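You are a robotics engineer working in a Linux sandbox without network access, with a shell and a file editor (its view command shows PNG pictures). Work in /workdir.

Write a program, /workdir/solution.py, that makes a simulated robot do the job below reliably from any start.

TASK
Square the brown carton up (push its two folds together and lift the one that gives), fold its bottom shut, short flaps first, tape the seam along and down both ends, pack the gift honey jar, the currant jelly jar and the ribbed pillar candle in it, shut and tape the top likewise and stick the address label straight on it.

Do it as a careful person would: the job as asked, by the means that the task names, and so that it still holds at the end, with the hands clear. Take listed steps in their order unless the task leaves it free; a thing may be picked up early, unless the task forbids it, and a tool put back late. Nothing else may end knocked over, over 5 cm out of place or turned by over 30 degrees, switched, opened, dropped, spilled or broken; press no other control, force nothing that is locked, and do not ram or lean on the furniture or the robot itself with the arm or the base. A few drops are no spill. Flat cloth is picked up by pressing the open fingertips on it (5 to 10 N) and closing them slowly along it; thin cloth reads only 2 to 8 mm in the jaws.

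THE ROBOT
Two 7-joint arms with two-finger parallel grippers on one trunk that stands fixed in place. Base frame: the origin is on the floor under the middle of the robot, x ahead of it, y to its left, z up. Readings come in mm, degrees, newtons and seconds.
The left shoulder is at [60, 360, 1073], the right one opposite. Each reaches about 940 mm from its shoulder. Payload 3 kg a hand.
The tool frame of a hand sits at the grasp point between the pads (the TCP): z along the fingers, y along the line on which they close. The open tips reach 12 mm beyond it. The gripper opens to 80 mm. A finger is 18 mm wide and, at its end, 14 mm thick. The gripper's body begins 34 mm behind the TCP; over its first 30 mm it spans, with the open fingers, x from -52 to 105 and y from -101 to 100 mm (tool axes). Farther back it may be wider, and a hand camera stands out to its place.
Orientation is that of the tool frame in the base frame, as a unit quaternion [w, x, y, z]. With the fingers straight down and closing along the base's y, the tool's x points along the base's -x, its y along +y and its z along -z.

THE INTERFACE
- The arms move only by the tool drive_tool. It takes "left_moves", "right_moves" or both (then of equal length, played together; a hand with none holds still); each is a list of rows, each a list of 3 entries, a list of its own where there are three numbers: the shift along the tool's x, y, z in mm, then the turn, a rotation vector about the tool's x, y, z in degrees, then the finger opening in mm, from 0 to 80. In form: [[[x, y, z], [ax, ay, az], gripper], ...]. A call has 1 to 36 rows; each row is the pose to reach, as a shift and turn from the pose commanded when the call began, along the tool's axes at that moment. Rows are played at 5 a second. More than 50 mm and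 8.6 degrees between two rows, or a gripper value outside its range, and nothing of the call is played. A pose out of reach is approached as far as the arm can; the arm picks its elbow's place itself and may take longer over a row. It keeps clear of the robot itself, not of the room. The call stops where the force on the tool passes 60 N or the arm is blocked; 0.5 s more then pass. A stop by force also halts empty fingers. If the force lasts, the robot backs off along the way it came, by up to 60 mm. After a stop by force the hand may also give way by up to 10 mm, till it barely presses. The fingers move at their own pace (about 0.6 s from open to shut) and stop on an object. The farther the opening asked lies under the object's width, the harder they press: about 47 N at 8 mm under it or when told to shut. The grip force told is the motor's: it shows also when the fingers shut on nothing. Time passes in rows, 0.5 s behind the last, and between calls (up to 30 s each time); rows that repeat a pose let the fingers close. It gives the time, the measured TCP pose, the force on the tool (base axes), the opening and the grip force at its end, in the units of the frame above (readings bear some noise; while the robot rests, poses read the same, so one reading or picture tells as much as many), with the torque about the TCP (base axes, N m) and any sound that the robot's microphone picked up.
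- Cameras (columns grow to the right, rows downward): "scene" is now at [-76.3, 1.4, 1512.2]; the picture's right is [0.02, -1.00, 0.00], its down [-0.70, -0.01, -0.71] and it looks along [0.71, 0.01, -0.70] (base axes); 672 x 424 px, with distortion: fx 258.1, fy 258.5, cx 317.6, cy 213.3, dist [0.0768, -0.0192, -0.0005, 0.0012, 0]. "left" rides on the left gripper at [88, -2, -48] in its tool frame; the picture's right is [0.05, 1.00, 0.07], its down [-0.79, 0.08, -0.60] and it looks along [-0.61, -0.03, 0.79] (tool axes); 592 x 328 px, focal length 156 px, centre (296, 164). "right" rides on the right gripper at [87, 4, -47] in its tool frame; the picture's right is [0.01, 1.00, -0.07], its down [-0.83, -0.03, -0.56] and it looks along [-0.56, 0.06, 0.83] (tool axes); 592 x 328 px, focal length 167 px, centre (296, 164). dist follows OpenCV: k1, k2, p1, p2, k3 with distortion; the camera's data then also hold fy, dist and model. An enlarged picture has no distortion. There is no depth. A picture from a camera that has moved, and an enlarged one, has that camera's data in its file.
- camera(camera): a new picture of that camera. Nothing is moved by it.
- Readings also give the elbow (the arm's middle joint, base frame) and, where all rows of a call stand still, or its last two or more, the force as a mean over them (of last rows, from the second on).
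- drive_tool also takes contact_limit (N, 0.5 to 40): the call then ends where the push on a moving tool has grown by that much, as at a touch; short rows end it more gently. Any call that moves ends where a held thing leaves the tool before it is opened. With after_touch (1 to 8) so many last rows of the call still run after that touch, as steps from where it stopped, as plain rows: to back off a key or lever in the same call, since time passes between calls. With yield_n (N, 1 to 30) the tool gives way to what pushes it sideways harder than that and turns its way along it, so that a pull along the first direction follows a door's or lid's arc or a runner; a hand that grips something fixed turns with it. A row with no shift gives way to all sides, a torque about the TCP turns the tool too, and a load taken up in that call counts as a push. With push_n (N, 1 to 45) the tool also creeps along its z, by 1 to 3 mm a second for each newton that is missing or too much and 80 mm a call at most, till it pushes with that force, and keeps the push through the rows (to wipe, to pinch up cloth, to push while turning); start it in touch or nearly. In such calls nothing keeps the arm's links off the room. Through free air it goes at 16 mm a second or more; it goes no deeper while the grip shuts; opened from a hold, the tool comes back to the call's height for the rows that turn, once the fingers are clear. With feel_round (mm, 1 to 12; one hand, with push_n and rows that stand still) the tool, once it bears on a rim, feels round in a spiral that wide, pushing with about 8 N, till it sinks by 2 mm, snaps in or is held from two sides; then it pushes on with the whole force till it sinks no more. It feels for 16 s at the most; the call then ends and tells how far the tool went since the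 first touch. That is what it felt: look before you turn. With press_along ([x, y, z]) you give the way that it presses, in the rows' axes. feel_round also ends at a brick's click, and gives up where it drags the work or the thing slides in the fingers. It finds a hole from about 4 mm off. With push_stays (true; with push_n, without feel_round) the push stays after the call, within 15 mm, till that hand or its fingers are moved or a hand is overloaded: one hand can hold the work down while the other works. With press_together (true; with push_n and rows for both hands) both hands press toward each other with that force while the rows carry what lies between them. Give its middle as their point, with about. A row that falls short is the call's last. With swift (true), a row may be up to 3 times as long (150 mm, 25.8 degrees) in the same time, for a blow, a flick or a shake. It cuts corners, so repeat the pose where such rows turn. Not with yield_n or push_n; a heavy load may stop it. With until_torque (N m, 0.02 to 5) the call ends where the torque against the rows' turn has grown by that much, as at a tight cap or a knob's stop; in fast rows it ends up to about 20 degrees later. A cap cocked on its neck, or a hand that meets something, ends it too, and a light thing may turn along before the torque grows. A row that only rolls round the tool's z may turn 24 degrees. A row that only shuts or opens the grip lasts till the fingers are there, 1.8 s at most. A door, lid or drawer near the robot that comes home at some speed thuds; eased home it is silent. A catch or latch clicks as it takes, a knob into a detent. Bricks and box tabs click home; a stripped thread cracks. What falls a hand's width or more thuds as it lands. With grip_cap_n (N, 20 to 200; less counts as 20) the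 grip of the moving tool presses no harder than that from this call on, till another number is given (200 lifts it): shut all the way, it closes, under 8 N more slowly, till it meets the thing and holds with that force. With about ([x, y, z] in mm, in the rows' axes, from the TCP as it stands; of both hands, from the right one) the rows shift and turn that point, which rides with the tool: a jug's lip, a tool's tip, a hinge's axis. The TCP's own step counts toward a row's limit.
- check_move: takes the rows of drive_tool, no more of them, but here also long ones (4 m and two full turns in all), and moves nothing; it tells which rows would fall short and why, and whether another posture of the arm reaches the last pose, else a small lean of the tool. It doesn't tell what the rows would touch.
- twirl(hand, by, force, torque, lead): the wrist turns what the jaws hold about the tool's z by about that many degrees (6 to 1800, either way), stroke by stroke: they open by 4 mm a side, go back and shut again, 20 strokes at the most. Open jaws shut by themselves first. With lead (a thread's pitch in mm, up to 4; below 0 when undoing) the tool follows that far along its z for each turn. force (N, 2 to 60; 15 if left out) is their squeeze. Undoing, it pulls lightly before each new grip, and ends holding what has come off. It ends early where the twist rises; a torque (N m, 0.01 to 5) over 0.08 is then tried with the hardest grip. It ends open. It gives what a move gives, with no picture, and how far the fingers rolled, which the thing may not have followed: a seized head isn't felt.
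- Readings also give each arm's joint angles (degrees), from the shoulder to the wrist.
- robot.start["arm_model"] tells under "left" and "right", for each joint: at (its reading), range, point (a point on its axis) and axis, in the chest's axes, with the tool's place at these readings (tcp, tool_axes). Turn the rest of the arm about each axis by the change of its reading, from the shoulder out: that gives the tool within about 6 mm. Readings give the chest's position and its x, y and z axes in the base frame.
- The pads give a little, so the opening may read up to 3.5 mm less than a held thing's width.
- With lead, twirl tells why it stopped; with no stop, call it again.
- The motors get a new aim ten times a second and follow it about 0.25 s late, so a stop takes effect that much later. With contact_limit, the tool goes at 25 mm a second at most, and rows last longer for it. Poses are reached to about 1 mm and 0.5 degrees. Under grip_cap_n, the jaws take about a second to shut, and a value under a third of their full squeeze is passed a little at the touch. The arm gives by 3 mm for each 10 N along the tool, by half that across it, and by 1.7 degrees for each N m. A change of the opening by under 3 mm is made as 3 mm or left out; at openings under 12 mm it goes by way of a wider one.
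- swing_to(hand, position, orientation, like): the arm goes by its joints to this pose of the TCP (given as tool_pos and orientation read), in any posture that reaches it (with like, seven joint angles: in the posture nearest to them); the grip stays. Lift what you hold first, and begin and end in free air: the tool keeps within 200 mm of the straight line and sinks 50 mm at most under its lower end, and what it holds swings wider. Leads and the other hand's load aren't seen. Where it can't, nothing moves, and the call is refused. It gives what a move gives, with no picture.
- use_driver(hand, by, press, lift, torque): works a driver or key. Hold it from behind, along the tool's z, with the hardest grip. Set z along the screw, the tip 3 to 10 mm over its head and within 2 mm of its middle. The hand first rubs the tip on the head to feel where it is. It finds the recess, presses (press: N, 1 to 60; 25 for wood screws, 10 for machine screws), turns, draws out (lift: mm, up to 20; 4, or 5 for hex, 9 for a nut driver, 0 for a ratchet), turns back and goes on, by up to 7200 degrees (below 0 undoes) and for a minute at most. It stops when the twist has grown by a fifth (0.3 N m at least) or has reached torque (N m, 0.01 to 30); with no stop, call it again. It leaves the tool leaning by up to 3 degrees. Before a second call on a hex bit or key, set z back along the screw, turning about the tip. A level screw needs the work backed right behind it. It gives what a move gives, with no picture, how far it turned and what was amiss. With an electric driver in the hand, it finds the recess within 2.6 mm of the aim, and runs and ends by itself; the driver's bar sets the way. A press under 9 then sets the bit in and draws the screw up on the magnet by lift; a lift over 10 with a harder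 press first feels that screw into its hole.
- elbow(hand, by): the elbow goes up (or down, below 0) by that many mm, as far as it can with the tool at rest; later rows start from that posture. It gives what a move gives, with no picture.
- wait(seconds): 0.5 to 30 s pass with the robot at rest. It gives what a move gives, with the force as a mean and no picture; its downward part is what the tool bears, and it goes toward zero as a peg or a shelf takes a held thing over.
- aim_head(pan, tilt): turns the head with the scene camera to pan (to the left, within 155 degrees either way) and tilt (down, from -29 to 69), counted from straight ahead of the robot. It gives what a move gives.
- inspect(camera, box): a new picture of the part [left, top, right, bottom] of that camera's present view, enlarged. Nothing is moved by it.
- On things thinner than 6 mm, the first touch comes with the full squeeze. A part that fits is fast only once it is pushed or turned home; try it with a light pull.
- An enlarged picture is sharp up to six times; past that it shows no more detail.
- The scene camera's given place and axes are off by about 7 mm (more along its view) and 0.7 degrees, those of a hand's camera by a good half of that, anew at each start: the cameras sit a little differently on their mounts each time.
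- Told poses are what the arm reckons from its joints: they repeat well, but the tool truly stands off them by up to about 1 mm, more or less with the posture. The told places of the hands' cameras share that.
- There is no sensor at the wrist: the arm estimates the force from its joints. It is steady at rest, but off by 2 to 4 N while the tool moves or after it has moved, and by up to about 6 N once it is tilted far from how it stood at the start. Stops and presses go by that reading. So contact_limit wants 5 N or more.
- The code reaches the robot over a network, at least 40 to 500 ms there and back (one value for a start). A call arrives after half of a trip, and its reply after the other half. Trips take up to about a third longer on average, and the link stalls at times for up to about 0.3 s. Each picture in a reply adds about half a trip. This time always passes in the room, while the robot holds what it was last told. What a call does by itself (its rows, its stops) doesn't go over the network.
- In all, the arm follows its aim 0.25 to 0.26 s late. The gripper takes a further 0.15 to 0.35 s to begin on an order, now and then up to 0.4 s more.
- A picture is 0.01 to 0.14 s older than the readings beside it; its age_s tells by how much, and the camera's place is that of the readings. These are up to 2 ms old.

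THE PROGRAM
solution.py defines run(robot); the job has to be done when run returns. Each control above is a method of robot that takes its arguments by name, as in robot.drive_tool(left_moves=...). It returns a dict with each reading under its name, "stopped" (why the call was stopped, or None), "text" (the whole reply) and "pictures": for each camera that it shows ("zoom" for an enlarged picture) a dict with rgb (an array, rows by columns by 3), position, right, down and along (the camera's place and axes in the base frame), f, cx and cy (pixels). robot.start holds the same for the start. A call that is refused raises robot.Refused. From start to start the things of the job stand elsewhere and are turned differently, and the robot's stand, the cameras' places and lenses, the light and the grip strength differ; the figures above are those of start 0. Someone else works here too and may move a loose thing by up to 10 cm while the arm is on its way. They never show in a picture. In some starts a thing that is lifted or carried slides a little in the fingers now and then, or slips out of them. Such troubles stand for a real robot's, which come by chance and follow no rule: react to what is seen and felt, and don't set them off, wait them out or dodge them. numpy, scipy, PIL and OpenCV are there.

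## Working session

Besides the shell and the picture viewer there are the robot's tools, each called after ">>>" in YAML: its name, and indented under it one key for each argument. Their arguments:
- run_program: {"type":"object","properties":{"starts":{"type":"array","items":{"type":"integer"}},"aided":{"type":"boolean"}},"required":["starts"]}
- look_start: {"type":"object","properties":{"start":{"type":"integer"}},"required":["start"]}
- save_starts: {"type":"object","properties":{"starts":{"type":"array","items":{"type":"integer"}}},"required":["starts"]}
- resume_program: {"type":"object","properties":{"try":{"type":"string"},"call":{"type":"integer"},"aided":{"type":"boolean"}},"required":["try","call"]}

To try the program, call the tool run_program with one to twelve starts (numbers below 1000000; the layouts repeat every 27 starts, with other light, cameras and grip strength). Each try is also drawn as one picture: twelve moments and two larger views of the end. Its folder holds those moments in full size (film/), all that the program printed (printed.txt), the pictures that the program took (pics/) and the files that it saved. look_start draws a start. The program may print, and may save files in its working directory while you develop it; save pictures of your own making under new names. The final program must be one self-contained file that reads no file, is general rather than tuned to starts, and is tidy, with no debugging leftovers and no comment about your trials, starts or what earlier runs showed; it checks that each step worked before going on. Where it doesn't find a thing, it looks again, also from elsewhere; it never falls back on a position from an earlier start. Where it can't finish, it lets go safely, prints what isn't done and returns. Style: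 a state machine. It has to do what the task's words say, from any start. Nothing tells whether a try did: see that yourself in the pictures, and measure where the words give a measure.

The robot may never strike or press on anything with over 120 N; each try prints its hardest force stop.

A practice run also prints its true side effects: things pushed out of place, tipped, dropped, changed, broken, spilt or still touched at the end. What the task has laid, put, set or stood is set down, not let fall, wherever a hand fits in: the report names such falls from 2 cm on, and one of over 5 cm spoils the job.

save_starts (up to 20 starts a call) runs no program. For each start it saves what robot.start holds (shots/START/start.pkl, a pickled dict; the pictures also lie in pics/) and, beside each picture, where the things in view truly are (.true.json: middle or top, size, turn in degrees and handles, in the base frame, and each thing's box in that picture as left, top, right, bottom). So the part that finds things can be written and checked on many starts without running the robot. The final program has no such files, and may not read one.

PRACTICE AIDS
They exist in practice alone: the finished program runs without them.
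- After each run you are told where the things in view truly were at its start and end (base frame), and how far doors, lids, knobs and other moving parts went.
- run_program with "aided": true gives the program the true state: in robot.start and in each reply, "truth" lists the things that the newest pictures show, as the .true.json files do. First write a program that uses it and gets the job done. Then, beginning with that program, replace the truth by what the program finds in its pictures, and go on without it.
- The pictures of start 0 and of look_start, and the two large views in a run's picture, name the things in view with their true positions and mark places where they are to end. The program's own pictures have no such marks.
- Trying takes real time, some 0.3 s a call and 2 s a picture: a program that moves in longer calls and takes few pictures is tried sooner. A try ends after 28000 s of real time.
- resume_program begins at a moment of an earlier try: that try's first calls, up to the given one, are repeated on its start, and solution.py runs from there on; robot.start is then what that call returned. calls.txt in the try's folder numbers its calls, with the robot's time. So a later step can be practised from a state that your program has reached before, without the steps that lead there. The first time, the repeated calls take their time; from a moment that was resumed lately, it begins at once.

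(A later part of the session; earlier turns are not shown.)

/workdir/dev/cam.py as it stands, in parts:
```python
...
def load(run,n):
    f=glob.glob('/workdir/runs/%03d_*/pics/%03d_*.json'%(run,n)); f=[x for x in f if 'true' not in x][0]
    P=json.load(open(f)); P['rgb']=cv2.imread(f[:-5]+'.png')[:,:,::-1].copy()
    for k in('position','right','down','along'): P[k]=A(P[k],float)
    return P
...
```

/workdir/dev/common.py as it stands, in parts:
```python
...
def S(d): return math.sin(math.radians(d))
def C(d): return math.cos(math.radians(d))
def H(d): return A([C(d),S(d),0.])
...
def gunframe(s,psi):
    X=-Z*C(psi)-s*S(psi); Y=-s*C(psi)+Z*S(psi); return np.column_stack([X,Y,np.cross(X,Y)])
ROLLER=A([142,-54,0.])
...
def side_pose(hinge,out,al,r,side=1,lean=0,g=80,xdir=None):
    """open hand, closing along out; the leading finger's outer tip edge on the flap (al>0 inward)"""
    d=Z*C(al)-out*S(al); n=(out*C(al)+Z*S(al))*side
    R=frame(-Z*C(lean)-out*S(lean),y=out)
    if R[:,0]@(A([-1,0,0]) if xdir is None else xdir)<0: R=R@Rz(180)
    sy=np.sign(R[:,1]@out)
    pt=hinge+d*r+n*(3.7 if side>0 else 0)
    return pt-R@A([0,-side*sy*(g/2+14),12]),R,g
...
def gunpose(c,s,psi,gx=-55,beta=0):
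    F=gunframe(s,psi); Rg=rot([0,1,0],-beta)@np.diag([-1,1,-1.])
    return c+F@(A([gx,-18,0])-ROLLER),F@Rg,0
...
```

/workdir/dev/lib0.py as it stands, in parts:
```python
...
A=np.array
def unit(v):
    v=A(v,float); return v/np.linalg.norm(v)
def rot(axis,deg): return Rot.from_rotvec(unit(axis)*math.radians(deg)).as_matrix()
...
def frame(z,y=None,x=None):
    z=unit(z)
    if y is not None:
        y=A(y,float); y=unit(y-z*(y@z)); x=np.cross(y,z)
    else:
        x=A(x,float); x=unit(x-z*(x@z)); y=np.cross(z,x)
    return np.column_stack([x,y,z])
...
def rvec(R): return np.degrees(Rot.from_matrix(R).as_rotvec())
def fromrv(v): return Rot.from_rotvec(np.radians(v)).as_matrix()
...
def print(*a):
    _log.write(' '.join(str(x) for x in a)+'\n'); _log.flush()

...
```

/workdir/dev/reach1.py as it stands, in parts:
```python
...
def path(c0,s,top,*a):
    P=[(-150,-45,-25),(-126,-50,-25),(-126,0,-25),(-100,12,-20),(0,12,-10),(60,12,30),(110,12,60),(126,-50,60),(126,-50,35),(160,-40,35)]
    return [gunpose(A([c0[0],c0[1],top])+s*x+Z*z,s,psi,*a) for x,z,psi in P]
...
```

View /tmp/m.png

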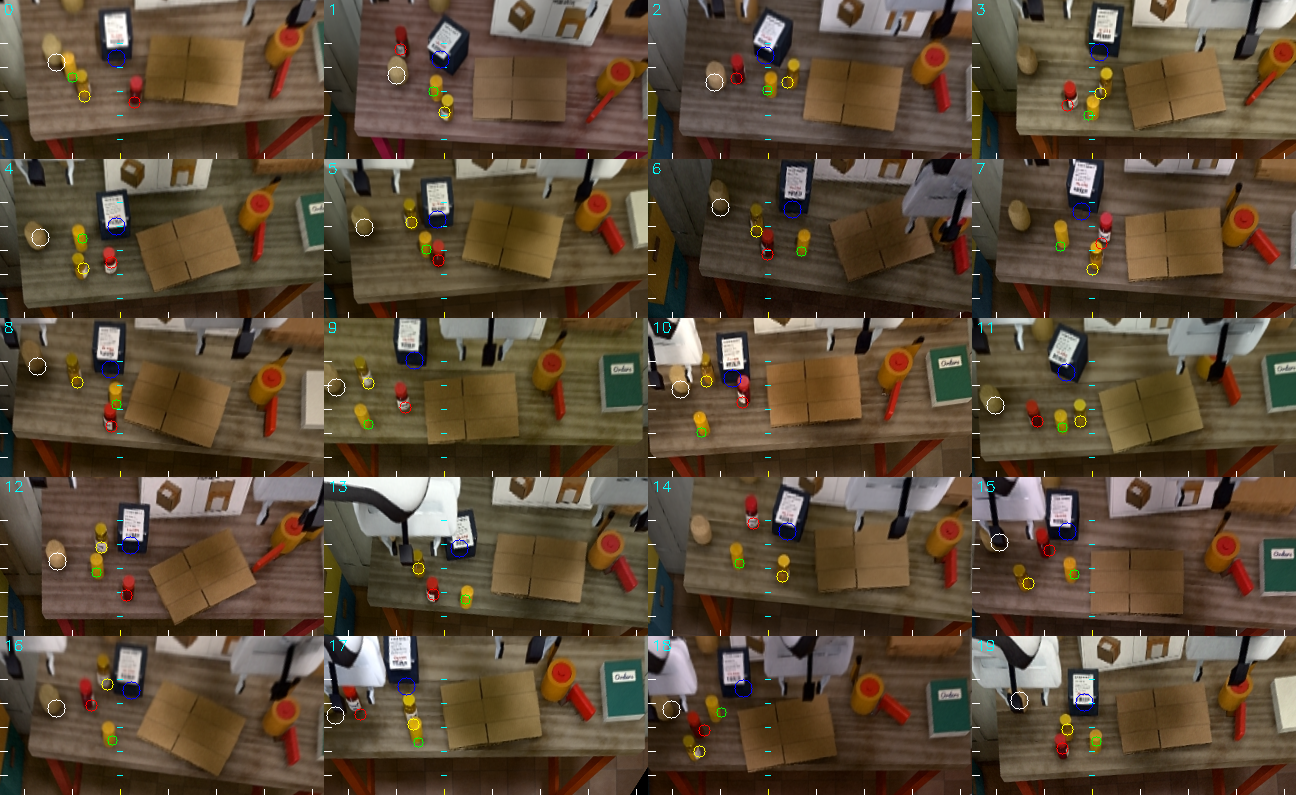

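```bash
cd /workdir; cat > dev/arm.py <<'E'
import sys; sys.path.insert(0,'/workdir/dev')
from lib0 import *
import builtins,warnings; print=builtins.print; warnings.simplefilter('ignore')
np.set_printoptions(suppress=True,precision=0,linewidth=200)
src=open('/workdir/dev/common.py').read(); exec(src)
HAND=A([[0,y,-65,34] for y in(-70,-25,25,70)]+[[93,0,-66,24],[50,0,-90,15],[0,0,-125,48],[0,0,-175,50],[0,0,-230,50],[0,0,-15,25]],float)
class Arm:
    def __init__(s,m,chest):
        s.at=A(m['at']); s.lim=A(m['range'],float); s.pt=A(m['point'])+chest; s.ax=A([unit(a) for a in m['axis']]); s.tcp=A(m['tcp'])+chest
        U,_,V=np.linalg.svd(A(m['tool_axes']).T); s.R=U@V
        s.K=A([np.cross(np.eye(3),a) for a in s.ax]); s.K2=s.K@s.K
    def fk(s,q):
        a=np.radians(q-s.at)[...,None,None]; Rs=np.eye(3)+np.sin(a)*s.K+(1-np.cos(a))*s.K2
        R=np.broadcast_to(np.eye(3),(len(q),3,3)); t=np.zeros((len(q),3)); P=[];Zs=[]
        for i in range(7):
            p=R@s.pt[i]+t; P.append(p); Zs.append(R@s.ax[i]); R=R@Rs[:,i]; t=p-R@s.pt[i]
        return R@s.tcp+t,R@s.R,np.stack(P,1),np.stack(Zs,1)
    def ik(s,q,p,R,it=3):
        for _ in range(it):
            c,Cm,P,Zs=s.fk(q); e=np.c_[p-c,300*Rot.from_matrix(R@Cm.transpose(0,2,1)).as_rotvec()]
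            J=np.concatenate([np.cross(Zs,c[:,None]-P),300*Zs],2)
            d=np.degrees(J@np.linalg.solve(J.transpose(0,2,1)@J+100*np.eye(6),e[...,None]))[...,0]
            q=np.clip(q+d*np.minimum(1,20/np.abs(d).max(1))[:,None],s.lim[:,0],s.lim[:,1])
        return q,np.linalg.norm(e,axis=1)
    def seeds(s,p,R,n=60):
        rng=np.random.default_rng(0); q=s.at+rng.normal(0,1,(n,7))*[50,35,60,25,80,35,80]
        q,e=s.ik(np.clip(q,s.lim[:,0]+5,s.lim[:,1]-5),p,R,30); return q[e<1]
    def margin(s,q): return np.minimum(np.minimum(q-s.lim[:,0],s.lim[:,1]-q).min(1),q[:,3]-32)
    def spheres(s,q):
        c,R,P,_=s.fk(q); out=[]
        for a,b,r,n in((0,3,70,4),(3,5,62,6)):
            for t in np.linspace(0,1,n): out.append(np.c_[P[:,a]+(P[:,b]-P[:,a])*t,np.full(len(q),r)])
        out+=[np.c_[c+R@h[:3],np.full(len(q),h[3])] for h in HAND]
        return np.stack(out,1)
    def follow(s,q,W,step=30,turn=8):
        """joint tracks (N,M,7) and worst margins"""
        Q=[q]; m=s.margin(q); idx=[0]
        for a,b in zip(W,W[1:]):
            v=rvec(a[1].T@b[1]); n=int(max(np.linalg.norm(b[0]-a[0])/step,np.linalg.norm(v)/turn))+1
            for j in range(1,n+1):
                q,e=s.ik(q,a[0]+(b[0]-a[0])*j/n,a[1]@fromrv(v*j/n)); m=np.minimum(m,np.where(e>3,-e,s.margin(q)))
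            Q.append(q)
        return np.stack(Q,1),m
def gap(a,b): return (np.linalg.norm(a[...,:,None,:3]-b[...,None,:,:3],axis=-1)-a[...,:,None,3]-b[...,None,:,3]).min((-1,-2))
st=pickle.load(open('/workdir/shots/1/start.pkl','rb'))
ARM={h:Arm(st['arm_model'][h],A(st['chest position'])) for h in('left','right')}
TRUNK=A([[-40,0,z,190] for z in(800,950,1100)]+[[-76,0,1480,130],[-60,0,1300,110]],float)
def options(h,W,floor=760):
    a=ARM[h]; q=a.seeds(*W[0][:2])
    if not len(q): return None
    Q,m=a.follow(q,W); Sp=a.spheres(Q.reshape(-1,7)).reshape(len(q),len(W),-1,4)
    cl=np.minimum(gap(Sp[:,:,3:],TRUNK).min(1),(Sp[:,:,3:10,2]-Sp[:,:,3:10,3]).min((1,2))-floor-50)
    return Q,np.minimum(m,cl/2),Sp
E
cat > dev/t2.py <<'E'
from arm import *
GUN=A([[x,-18,0,20] for x in(-145,-110,-75,-40)]+[[37,8,0,58],[100,-30,0,35]],float)
def tape(c,yaw,h,gx,beta,p0=5,p1=55):
    u=H(yaw); s=-u; v=np.cross(Z,u); top=A([c[0],c[1],h])
    P=[(-150,-45,p0),(-126,-50,p0),(-126,0,p0),(-50,12,p0),(30,12,25),(110,12,p1),(126,-50,p1),(128,-50,36),(160,-40,36)]
    W=[gunpose(top+s*a+Z*z,s,psi,gx,beta) for a,z,psi in P]
    G=A([np.c_[top+s*a+Z*z+(GUN[:,:3]-ROLLER)@gunframe(s,psi).T,GUN[:,3]] for a,z,psi in P])
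    o=options('right',W)
    if o is None: return -99,-99,-99
    Q,m,Sp=o; ok=np.argsort(-m)[:6]; best=(-99,-99,-99)
    L=[]
    for ln in(0,20):
      for du in(-70,-20):
        RL=frame(-Z*C(8+ln)+u*S(8+ln),x=-u); fork=(top-u*85+Z*13,RL)
        pl,RB,g=side_pose(top-Z*3.7+v*79.6+u*du,v,90,30,1,35); RB=frame(RB[:,2],x=-u); T=rot(v,-ln); tip=top+v*55+u*du
        br=(tip+T@(pl-tip),T@RB)
        o=options('left',[fork,(fork[0]+Z*40+v*100,RL),br])
        if o is not None: L.append(o)
    for QL,mL,SL in L:
        for i in ok:
            O=np.concatenate([Sp[i],G],1)
            cl=np.minimum(gap(SL[:,0,None,:],O[None,:4]).min(1),gap(SL[:,2,None,:-1],O[None,3:]).min(1)+8)
            sc=np.minimum(np.minimum(mL,m[i]),cl); j=sc.argmax()
            if sc[j]>min(best): best=(int(m[i]),int(mL[j]),int(cl[j]))
    return best
if __name__=='__main__':
  from multiprocessing import Pool
  def f(a):
    gx,beta,yaw=a
    return f'{beta:2d} {yaw:4d} '+' | '.join('%3d %3d %3d'%tuple(np.min([tape(c,yaw,h,gx,beta) for h in(920,843)],0)) for c in((620,-100),(680,-100),(620,-180),(680,-180),(620,-260),(680,-260)))
  with Pool(8) as p:
    for r in p.imap(f,[(gx,beta,yaw) for gx,beta in((-55,0),(-85,30)) for yaw in(-10,-20,-30,-40,-50,-60,-75)]): print(r)
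E
nproc; cd dev; time OMP_NUM_THREADS=1 python t2.py
```

```text
2
 0  -10  10  27  22 |  20  28  22 |   3  27  22 |  13  25  22 |   2  27  22 |  13  20  22
 0  -20  15  28  22 |  22  38  22 |   5  25  22 |  15  20  22 |   1  21  22 |  10  14  22
 0  -30   1  25  22 |   9  20  22 |   9  21  22 |  17  25  22 |   2  16  22 |  12  19  22
 0  -40 -94  35  22 | -42  28  22 | -33  28  22 |   0  12  22 |   6  13  22 |  12   9   8
 0  -50 -99 -99 -99 | -99 -99 -99 | -99 -99 -99 | -85 -18   3 | -66  -6  20 | -34  -8   2
 0  -60 -99 -99 -99 | -99 -99 -99 | -99 -99 -99 | -99 -99 -99 | -99 -99 -99 | -99 -99 -99
 0  -75 -99 -99 -99 | -99 -99 -99 | -99 -99 -99 | -99 -99 -99 | -99 -99 -99 | -99 -99 -99
30  -10 -26  37  22 |   4  28  22 | -35  36  22 |   6  25  22 | -99 -99 -99 |   1  20  22
30  -20 -71  39  22 | -66  34  22 | -78  33  22 | -29  28  22 | -68  27  22 |   4  14  22
30  -30   0  25  22 | -83  31  22 | -57  31  22 | -70  25  22 | -72  24   6 | -69  18  22
30  -40  -1  22  22 |  10  17  22 |   1  18  22 |   0  12  22 | -31  21  22 | -75 -14  10
30  -50  14  20  22 |   8  13  18 |   9  15  22 |   1   9   8 |   6   9   8 |  10  -8   2
30  -60  14   9   8 |  29 -20 -21 |   8  10   8 |  17 -17 -20 |   7   4   6 |  27 -46 -26
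30  -75   9  -7 -41 |  28 -45 -52 |  23 -47 -48 |  29 -69 -60 |  11 -58 -52 | -99 -99 -99
real	0m30.261s
user	0m51.311s
sys	0m7.501s
```

```bash
cd /workdir; ls; ls dev
```

```text
__pycache__
dev
log.txt
pics
runs
shots
solution.py
start0
arm.py
cam.py
common.py
e.py
kin.py
last.sh
lay.py
lib0.py
log.txt
mk.sh
mont.py
reach1.py
reach2.py
t1.py
t2.py
```

```bash
cd /workdir; cat dev/lib0.py dev/common.py
```

```text
import numpy as np, json, math, pickle
from scipy.spatial.transform import Rotation as Rot
A=np.array
def unit(v):
    v=A(v,float); return v/np.linalg.norm(v)
def rot(axis,deg): return Rot.from_rotvec(unit(axis)*math.radians(deg)).as_matrix()
def Rz(d): return rot([0,0,1],d)
def frame(z,y=None,x=None):
    z=unit(z)
    if y is not None:
        y=A(y,float); y=unit(y-z*(y@z)); x=np.cross(y,z)
    else:
        x=A(x,float); x=unit(x-z*(x@z)); y=np.cross(z,x)
    return np.column_stack([x,y,z])
DOWN=frame([0,0,-1],[0,1,0])
def q2R(q): return Rot.from_quat([q[1],q[2],q[3],q[0]]).as_matrix()
def R2q(R):
    q=Rot.from_matrix(R).as_quat(); return [float(q[3]),float(q[0]),float(q[1]),float(q[2])]
def rvec(R): return np.degrees(Rot.from_matrix(R).as_rotvec())
def fromrv(v): return Rot.from_rotvec(np.radians(v)).as_matrix()
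class Bot:
    def __init__(s,robot):
        s.r=robot; s.st=dict(robot.start); s.cmd={}; s.grip={}; s.n=0
        for h in('left','right'):
            s.sync(h); s.grip[h]=min(80.,max(0.,s.st[h+'_finger_gap']))
    def pose(s,h): return A(s.st[h+'_tool_pos'],float),q2R(s.st[h+'_orientation'])
    def force(s,h): return A(s.st[h+'_force'],float)
    def gap(s,h): return s.st[h+'_finger_gap']
    def sync(s,h): s.cmd[h]=s.pose(h)
    def call(s,name,**k):
        o=getattr(s.r,name)(**k); s.n+=1
        s.st.update({a:b for a,b in o.items()}); s.last=o
        return o
    def show(s,tag=''):
        o=s.st
        out=f"[{s.n}] {tag} t={o['clock']:.1f}"
        for h in('left','right'):
            out+=f" | {h[0]} {' '.join('%.0f'%x for x in o[h+'_tool_pos'][:2])} {o[h+'_tool_pos'][2]:.1f} F {' '.join('%.0f'%x for x in o[h+'_force'])} g{o[h+'_finger_gap']:.0f}"
        if s.last.get('stopped'): out+=' STOP '+str(s.last['stopped'])[:110]
        print(out)
    def rows(s,h,poses):
        p0,R0=s.cmd[h]
        return [[[float(x) for x in R0.T@(p-p0)],[float(x) for x in rvec(R0.T@R)],float(g)] for p,R,g in poses]
    def move(s,left=None,right=None,step=40.,turn=7.5,hold=0,**k):
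        """left/right: list of (p,R,g) waypoints (None keeps)."""
        W={h:w for h,w in(('left',left),('right',right)) if w is not None}
        n=max(len(w) for w in W.values())
        cur={h:(s.cmd[h][0],s.cmd[h][1],s.grip[h]) for h in W}; out={h:[] for h in W}
        for i in range(n):
            nx={}; m=1
            for h,w in W.items():
                t=w[min(i,len(w)-1)]; t=tuple(t)+(None,)*(3-len(t))
                t=tuple(c if a is None else a for a,c in zip(t,cur[h])); t=(A(t[0],float),t[1],t[2]); nx[h]=t
                m=max(m,math.ceil(np.linalg.norm(t[0]-cur[h][0])/step-1e-6),math.ceil(np.linalg.norm(rvec(cur[h][1].T@t[1]))/turn-1e-6))
            for h in W:
                a,b=cur[h],nx[h]; v=rvec(a[1].T@b[1])
                for j in range(1,m+1): out[h].append((a[0]+(b[0]-a[0])*j/m,a[1]@fromrv(v*j/m),b[2]))
            cur=nx
        for h in W: out[h]+= [out[h][-1]]*hold
        N=len(out[h]); i=0
        while i<N:
            j=min(N,i+20 if N-i>36 else N)
            while any(np.linalg.norm(rvec(s.cmd[h][1].T@out[h][q][1]))>170 for h in W for q in range(i,j)): j-=1
            o=s.call('drive_tool',**{h+'_moves':s.rows(h,out[h][i:j]) for h in W},**k)
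            if o['stopped']:
                for h in W: s.sync(h); s.grip[h]=out[h][i][2]
                return o
            for h in W: s.cmd[h]=out[h][j-1][:2]; s.grip[h]=out[h][j-1][2]
            for h in W:
                p,R=s.pose(h); e=np.linalg.norm(p-s.cmd[h][0]); a=np.linalg.norm(rvec(R.T@s.cmd[h][1]))
                if (e>30 or a>10) and 'push_n' not in k: raise RuntimeError(f'{h} short by {e:.0f} mm {a:.0f} deg {s.st[h+"_joint angles"]}')
            i=j
        return o
    def go(s,h,p=None,R=None,g=None,**k): return s.move(**{h:[(p,R,g)]},**k)
    def swing(s,h,p,R,like=None):
        k={} if like is None else {'like':[float(x) for x in like]}
        o=s.call('swing_to',hand=h,position=[float(x) for x in p],orientation=R2q(R),**k); s.sync(h); return o
    def truth(s):
        t=s.st.get('truth',[])
        if isinstance(t,dict): t=t.get('things',t)
        return {x['name']:x for x in t}
    def caminfo(s,h):
        if not hasattr(s,'ci'): s.ci={}
        if h not in s.ci:
            o=s.r.start
            if h not in o.get('pictures',{}): o=s.call('camera',camera=h); P=o['pictures'][h]; o=s.st
            else: P=o['pictures'][h]
            s.ci[h]=(P,None if h=='scene' else (A(o[h+'_tool_pos'],float),q2R(o[h+'_orientation'])))
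        return s.ci[h]
    def mount(s,h):
        P,(p,R)=s.caminfo(h)
        return R.T@(P['position']-p), R.T@np.column_stack([P['right'],P['down'],P['along']])
    def campose(s,h,eye,target,xdir):
        """tool pose which puts the hand camera at eye looking at target, tool x roughly along xdir"""
        t,C=s.mount(h); z=unit(A(target,float)-eye); F=frame(z,x=xdir); G=frame(C[:,2],x=[1,0,0])
        R=F@G.T; return A(eye,float)-R@t,R
    def zoom(s,cam,pt,half):
        if cam=='scene': P=s.caminfo('scene')[0]; c=P['position']; C=np.column_stack([P['right'],P['down'],P['along']]); W,H=672,424
        else:
            t,C=s.mount(cam); p,R=s.pose(cam); c=p+R@t; C=R@C; P=s.caminfo(cam)[0]; W,H=592,328
        q=C.T@(A(pt,float)-c); u=P['cx']+P['f']*q[0]/q[2]; v=P['cy']+P['f']*q[1]/q[2]; w=P['f']*half/q[2]; hh=w*H/W
        box=[max(0,u-w),max(0,v-hh),min(W,u+w),min(H,v+hh)]
        return s.call('inspect',camera=cam,box=[int(x) for x in box])['pictures']['zoom']
    def look(s,pt=None,half=300):
        o=s.call('camera',camera='scene') if pt is None else s.zoom('scene',pt,half)
        return o
    def carton(s,tag=''):
        T=s.truth(); out=[]
        for k,t in T.items():
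            if 'now' in t and (abs(t['now'])>.9 and 'back wall' not in k and 'right wall' not in k): out.append(k[13:].replace(' bottom flap','B').replace(' top flap','T').replace(' wall','W')+f"={t['now']:.0f}")
        c=T.get('brown carton'); i=T.get('brown carton inside')
        print('   ',tag,' '.join(sorted(out)),([int(x) for x in c['centre']],c['yaw'],c['tilt']) if c else '', [int(x) for x in i['top']] if i else '')
_log=open('log.txt','w')
def print(*a):
    _log.write(' '.join(str(x) for x in a)+'\n'); _log.flush()

Z=A([0,0,1.])
def S(d): return math.sin(math.radians(d))
def C(d): return math.cos(math.radians(d))

Z=A([0,0,1.])
def S(d): return math.sin(math.radians(d))
def C(d): return math.cos(math.radians(d))
def H(d): return A([C(d),S(d),0.])
def clamp(c,u,rho,half,tau=33,g=30):
    """poses (left,right); rho>0 leans the hands' backs toward +v"""
    v=np.cross(Z,u); r=Z*C(rho)+v*S(rho); out=[]
    for sg in(-1,1):
        i=-sg*u; R=frame(i*C(tau)-r*S(tau),x=-(r*C(tau)+i*S(tau)))
        out.append((c-i*half-R@A([-9,0,12]),R,g))
    return out
def both(b,W,**k): return b.move(left=[w[0] for w in W],right=[w[1] for w in W],**k)
def things(b):
    for k,t in b.truth().items():
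        if 'flap' not in k and 'wall' not in k: print('   ',k,{a:x for a,x in t.items() if a not in('name','box','picture')})
def geo(b,zt):
    c=b.truth()['brown carton inside']
    u=H(c['yaw']); v=np.cross(Z,u); c0=A(c['top'])+42*v; c0[2]=zt
    return u,v,c0
def square(b,zt,spot,yaw1):
    u0,v0,c0=geo(b,zt); yaw0=math.degrees(math.atan2(u0[1],u0[0])); hr=9.5
    def left(u,pt,tl):
        R=frame(-Z*C(tl)+u*S(tl),x=-u); return pt+Z*18*max(0,S(tl))-R@A([-9,0,12]),R,40
    def right(u,pt,al):
        R=frame(-Z*C(al)-u*S(al),y=-u); return pt-R@A([0,-40,12]),R,80
    u=u0; L=c0-110*u; F=c0+270*u
    pl=L-u*15+Z*.2; pr=F+u*12+Z*hr
    b.move(left=[left(u,pl+Z*h,8) for h in(200,30,0)],right=[right(u,pr+Z*h,9) for h in(200,30,0)])
    b.move(left=[left(u,L+u*4,8)],right=[right(u,F-u*5+Z*hr,9)],step=5,hold=2); b.show()
    c1=A([spot[0],spot[1],zt])
    def pose(th):
        k=np.interp(th,[30,100],[0,1]); u=H(yaw0+(yaw1-yaw0)*k); L=c0+(c1-c0)*k-110*u
        pre=np.interp(th,[10,40],[11,3]); back=max(0,5-81*C(th)/S(th))
        return left(u,L+u*(pre*.5-back),np.interp(th,[30,70],[8,33])),right(u,L+u*(220+160*C(th)-pre*.5)+Z*(np.interp(th,[2,30,60,90],[hr-5.6,1,-1,-4])+160*S(th)),np.interp(th,[30,70],[9,5.7]))
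    for seq in((5,10,15,20,30),(40,50,60,70,80),(90,100,108)):
        both(b,[pose(th) for th in seq],step=12,hold=1); b.show(seq[-1]); b.carton()
    u=H(yaw1); p,R=b.cmd['left']; b.move(left=[(p-u*30+Z*10,),(p-u*100+Z*200,)])
    Hh=c1+u*108.5
    def top(th,dz): return right(u,Hh+u*160*C(min(th,128))+Z*(160*S(th)-1+dz),5.7)
    b.move(right=[top(th,-4) for th in(113,120,127,133)],step=10)
    for i in range(2):
        b.move(right=[top(141,-4)],step=3,contact_limit=14); b.show(); b.carton()
        b.move(right=[top(th,0) for th in (130,120,110,100,90)]+[top(90,30),top(90,80)],step=10,hold=1); b.carton('released'); break
def standup(b,zt,spot,yaw2):
    u,v,c0=geo(b,zt); T=b.truth(); th=T['brown carton left wall']['now'] if 'brown carton left wall' in T else 85
    e=c0+u*163*C(th)-v*130+Z*(2+163*S(th)); R0=frame(Rz(20)@v,y=Z); p0=e+v*12
    b.move(right=[(p0-R0[:,2]*70+Z*120,R0,40),(p0-R0[:,2]*45,R0,40)]); b.show('pre'); print(b.st['right_joint angles'])
    b.go('right',p0,step=15); b.go('right',g=0,hold=4,grip_cap_n=25); b.show('pinch'); b.carton(); print(b.st['right_grasp_force'])
    u2=H(yaw2); v2=np.cross(Z,u2); p2=A([spot[0],spot[1],zt+260-12])+v2*81.5
    yaw=math.degrees(math.atan2(u[1],u[0])); W=[]
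    for t in np.linspace(0,1,13)[1:]:
        a=90*t; p=p0+(p2-p0)*t; p[2]=zt+248*S(a)+165*C(a)+np.interp(t,[0,.2,1],[10,45,30])
        W.append((p,Rz((yaw2-yaw)*t)@rot(u,-a)@R0,0))
    b.move(right=W,hold=2); b.show('up'); b.carton(); b.look(p2-Z*100,300); print(b.st['right_joint angles'])
    b.go('right',p2,step=6,hold=1); b.show('down'); b.carton()
    b.go('right',g=30,hold=3); b.go('right',p2+Z*60); b.carton(); b.look(p2-Z*100,300)
def gunframe(s,psi):
    X=-Z*C(psi)-s*S(psi); Y=-s*C(psi)+Z*S(psi); return np.column_stack([X,Y,np.cross(X,Y)])
ROLLER=A([142,-54,0.])
def gunstate(b):
    t=b.truth().get('red tape gun')
    if t: print('    gun',t['centre'],t['yaw'],t['tilt'],t.get('handles'))
    for k,t in b.truth().items():
        if 'tape' in k and 'gun' not in k: print('   ',t)
def stand(b):
    """centre (wall mid height), u of an upright tube from the truth"""
    T=b.truth()
    if 'brown carton inside' not in T:
        c=T['brown carton']; u=H(c['yaw']); v=np.cross(Z,u); return A(c['centre'],float)+81.5*v,u,v
    c=T['brown carton inside']; u=H(c['yaw']); return A(c['top'],float),u,np.cross(Z,u)
def flap_pose(hinge,out,al,r,side,lean=0,g=0):
    """fingertip on a flap folded by al (>0 inward); side +1: on its outer face, -1: inner"""
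    d=Z*C(al)-out*S(al); n=(out*C(al)+Z*S(al))*side
    R=frame(-Z*C(lean)-out*S(lean),x=out)
    pt=hinge+d*r+n*(3.7 if side>0 else 0)
    return pt-R@A([-9*side,0,12]),R,g

def side_pose(hinge,out,al,r,side=1,lean=0,g=80,xdir=None):
    """open hand, closing along out; the leading finger's outer tip edge on the flap (al>0 inward)"""
    d=Z*C(al)-out*S(al); n=(out*C(al)+Z*S(al))*side
    R=frame(-Z*C(lean)-out*S(lean),y=out)
    if R[:,0]@(A([-1,0,0]) if xdir is None else xdir)<0: R=R@Rz(180)
    sy=np.sign(R[:,1]@out)
    pt=hinge+d*r+n*(3.7 if side>0 else 0)
    return pt-R@A([0,-side*sy*(g/2+14),12]),R,g
def tube(b,zt):
    c,u,v=stand(b); T=b.truth()
    th=T['brown carton left wall']['now'] if 'brown carton left wall' in T else T['brown carton right wall']['now']
    yaw=math.degrees(math.atan2(u[1],u[0])); w=H(yaw+th); c=c+u*163*C(th)/2; c[2]=zt+128
    return c,u,v,w,np.cross(w,Z)
def gunpose(c,s,psi,gx=-55,beta=0):
    F=gunframe(s,psi); Rg=rot([0,1,0],-beta)@np.diag([-1,1,-1.])
    return c+F@(A([gx,-18,0])-ROLLER),F@Rg,0
def heard(o): return [l for l in o['text'].split('\n') if not l.startswith(('clock','left_','right_','chest','head','stops so','left joints','right joints'))]

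def run(robot):
    b=Bot(robot)
    try: main(b)
    except Exception as e:
        import traceback; print(traceback.format_exc()[-400:]); b.look()
def tapepath(half=113.6,down=50):
    """(a,z,phi,psi): roller centre along the travel / over the top, push direction phi (0 = along travel, 90 = down)"""
    k=4.; e=half-k; r=12+k; P=[]
    for z in np.linspace(-down,-k,6)[:-1]: P.append((-e-r,z,0,-25))
    for f in np.linspace(0,90,7)[:-1]: P.append((-e-r*C(f),-k+r*S(f),f,-25+f/9))
    for a in np.linspace(-e,e,25)[:-1]: P.append((a,12,90,np.interp(a,[-e,-30,e],[-15,-5,50])))
    for f in np.linspace(90,180,7)[:-1]: P.append((e-r*C(f),-k+r*S(f),f,50+(f-90)/7.5))
    for z in np.linspace(-k,-down,6): P.append((e+r,z,180,62))
    return P
def pressed(top,s,a,z,phi,psi,F=10):
    f=(s*C(phi)-Z*S(phi))*F; c=top+s*a+Z*z; p,R,g=gunpose(c,s,psi); L=c-p
    d=.2*f+np.cross(np.radians(1.7e-3)*np.cross(L,f),L)
    return p+d,R,g
```

```bash
cd /workdir; cat dev/e.py; cat dev/arm.py
```

```text
def main(b):
    zt=730; b.grip['right']=0; b.grip['left']=36; b.caminfo('left'); b.caminfo('scene')
    c=A([659.3,-66.8,858]); u=H(-36); v=np.cross(Z,u); top=c+Z*51.5; s=-u
    b.cmd['right']=gunpose(top+u*150.6-Z*45,s,-25)[:2]
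    P=tapepath(); off=np.zeros(3)
    def roller():
        p,R=b.pose('right'); return p+R@np.diag([-1,1,-1.])@(ROLLER-A([-55,-18,0]))
    def W(i,F=11):
        return pressed(top+off,s,*P[i],F=F)
    def run_(i,j):
        o=b.move(right=[W(k) for k in range(i,j)],step=25,hold=1); b.show('%d a%.0f z%.0f'%(j,*P[j-1][:2])); print(heard(o))
    b.move(right=[gunpose(top+u*140-Z*50,s,-25)],step=10,hold=2); b.show('free')
    o=b.move(right=[gunpose(top+u*105-Z*50,s,-25)],step=2,contact_limit=5); b.show('wall'); print(heard(o),(roller()-top)@s)
    off+=s*((roller()-top)@s+125.6)
    for i,j in((0,1),(1,5),(5,8),(8,11)): run_(i,j)
    o=b.move(right=[W(11,0)],step=3,hold=2); b.show('over')
    p,R,g=W(11,0); o=b.move(right=[(p-Z*20,R,g)],step=2,contact_limit=5); b.show('top'); print(heard(o),(roller()-top)[2])
    off+=Z*((roller()-top)[2]-12)
    for i,j in((11,14),(14,19)): run_(i,j)
    p,R=b.cmd['left']; b.go('left',p+Z*40,step=8); b.go('left',p+Z*60-u*20+v*120,hold=2); b.sync('left')
    b.look(top+u*70,110)
    pl,RL,g=side_pose(top-Z*3.7+v*79.6-u*40,v,90,30,1,35); pl=pl+Z*8
    b.go('left',pl+Z*50,RL,80); b.go('left',pl+Z*6); b.go('left',pl-Z*10,step=2,contact_limit=6); b.go('left',b.cmd['left'][0]-Z*5,step=3,hold=2); b.show('brace'); print(b.st['left_joint angles'],b.st['left_elbow'],b.n); b.carton()
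    for i,j in((19,27),(27,35),(35,38),(38,41),(41,44),(44,47)): run_(i,j)
    b.look(top,250); b.look(); print(b.st['right_joint angles'],b.n); b.carton()
    a,z,phi,psi=P[-1]; top=top+off
    for psi in(52,44,38,32):
        o=b.move(right=[pressed(top,s,a+max(0,43-psi)*.45,z,phi,psi,8)],step=12,hold=2); b.show(psi); print(heard(o))
    o=b.move(right=[pressed(top,s,a+40,z,phi,psi,0)],step=12,hold=2); b.show('off'); print(heard(o))
    o=b.move(right=[pressed(top,s,a+50,z+120,phi,psi,0),pressed(top-v*250,s,-50,z+140,phi,10,0)],hold=2); b.show('away'); print(heard(o))
    b.look(top,200); b.carton()
import sys; sys.path.insert(0,'/workdir/dev')
from lib0 import *
import builtins,warnings; print=builtins.print; warnings.simplefilter('ignore')
np.set_printoptions(suppress=True,precision=0,linewidth=200)
src=open('/workdir/dev/common.py').read(); exec(src)
HAND=A([[0,y,-65,34] for y in(-70,-25,25,70)]+[[93,0,-66,24],[50,0,-90,15],[0,0,-125,48],[0,0,-175,50],[0,0,-230,50],[0,0,-15,25]],float)
class Arm:
    def __init__(s,m,chest):
        s.at=A(m['at']); s.lim=A(m['range'],float); s.pt=A(m['point'])+chest; s.ax=A([unit(a) for a in m['axis']]); s.tcp=A(m['tcp'])+chest
        U,_,V=np.linalg.svd(A(m['tool_axes']).T); s.R=U@V
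        s.K=A([np.cross(np.eye(3),a) for a in s.ax]); s.K2=s.K@s.K
    def fk(s,q):
        a=np.radians(q-s.at)[...,None,None]; Rs=np.eye(3)+np.sin(a)*s.K+(1-np.cos(a))*s.K2
        R=np.broadcast_to(np.eye(3),(len(q),3,3)); t=np.zeros((len(q),3)); P=[];Zs=[]
        for i in range(7):
            p=R@s.pt[i]+t; P.append(p); Zs.append(R@s.ax[i]); R=R@Rs[:,i]; t=p-R@s.pt[i]
        return R@s.tcp+t,R@s.R,np.stack(P,1),np.stack(Zs,1)
    def ik(s,q,p,R,it=3):
        for _ in range(it):
            c,Cm,P,Zs=s.fk(q); e=np.c_[p-c,300*Rot.from_matrix(R@Cm.transpose(0,2,1)).as_rotvec()]
            J=np.concatenate([np.cross(Zs,c[:,None]-P),300*Zs],2)
            d=np.degrees(J@np.linalg.solve(J.transpose(0,2,1)@J+100*np.eye(6),e[...,None]))[...,0]
            q=np.clip(q+d*np.minimum(1,20/np.abs(d).max(1))[:,None],s.lim[:,0],s.lim[:,1])
        return q,np.linalg.norm(e,axis=1)
    def seeds(s,p,R,n=60):
        rng=np.random.default_rng(0); q=s.at+rng.normal(0,1,(n,7))*[50,35,60,25,80,35,80]
        q,e=s.ik(np.clip(q,s.lim[:,0]+5,s.lim[:,1]-5),p,R,30); return q[e<1]
    def margin(s,q): return np.minimum(np.minimum(q-s.lim[:,0],s.lim[:,1]-q).min(1),q[:,3]-32)
    def spheres(s,q):
        c,R,P,_=s.fk(q); out=[]
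        for a,b,r,n in((0,3,70,4),(3,5,62,6)):
            for t in np.linspace(0,1,n): out.append(np.c_[P[:,a]+(P[:,b]-P[:,a])*t,np.full(len(q),r)])
        out+=[np.c_[c+R@h[:3],np.full(len(q),h[3])] for h in HAND]
        return np.stack(out,1)
    def follow(s,q,W,step=30,turn=8):
        """joint tracks (N,M,7) and worst margins"""
        Q=[q]; m=s.margin(q); idx=[0]
        for a,b in zip(W,W[1:]):
            v=rvec(a[1].T@b[1]); n=int(max(np.linalg.norm(b[0]-a[0])/step,np.linalg.norm(v)/turn))+1
            for j in range(1,n+1):
                q,e=s.ik(q,a[0]+(b[0]-a[0])*j/n,a[1]@fromrv(v*j/n)); m=np.minimum(m,np.where(e>3,-e,s.margin(q)))
            Q.append(q)
        return np.stack(Q,1),m
def gap(a,b): return (np.linalg.norm(a[...,:,None,:3]-b[...,None,:,:3],axis=-1)-a[...,:,None,3]-b[...,None,:,3]).min((-1,-2))
st=pickle.load(open('/workdir/shots/1/start.pkl','rb'))
ARM={h:Arm(st['arm_model'][h],A(st['chest position'])) for h in('left','right')}
TRUNK=A([[-40,0,z,190] for z in(800,950,1100)]+[[-76,0,1480,130],[-60,0,1300,110]],float)
def options(h,W,floor=760):
    a=ARM[h]; q=a.seeds(*W[0][:2])
    if not len(q): return None
    Q,m=a.follow(q,W); Sp=a.spheres(Q.reshape(-1,7)).reshape(len(q),len(W),-1,4)
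    cl=np.minimum(gap(Sp[:,:,3:],TRUNK).min(1),(Sp[:,:,3:10,2]-Sp[:,:,3:10,3]).min((1,2))-floor-50)
    return Q,np.minimum(m,cl/2),Sp
```

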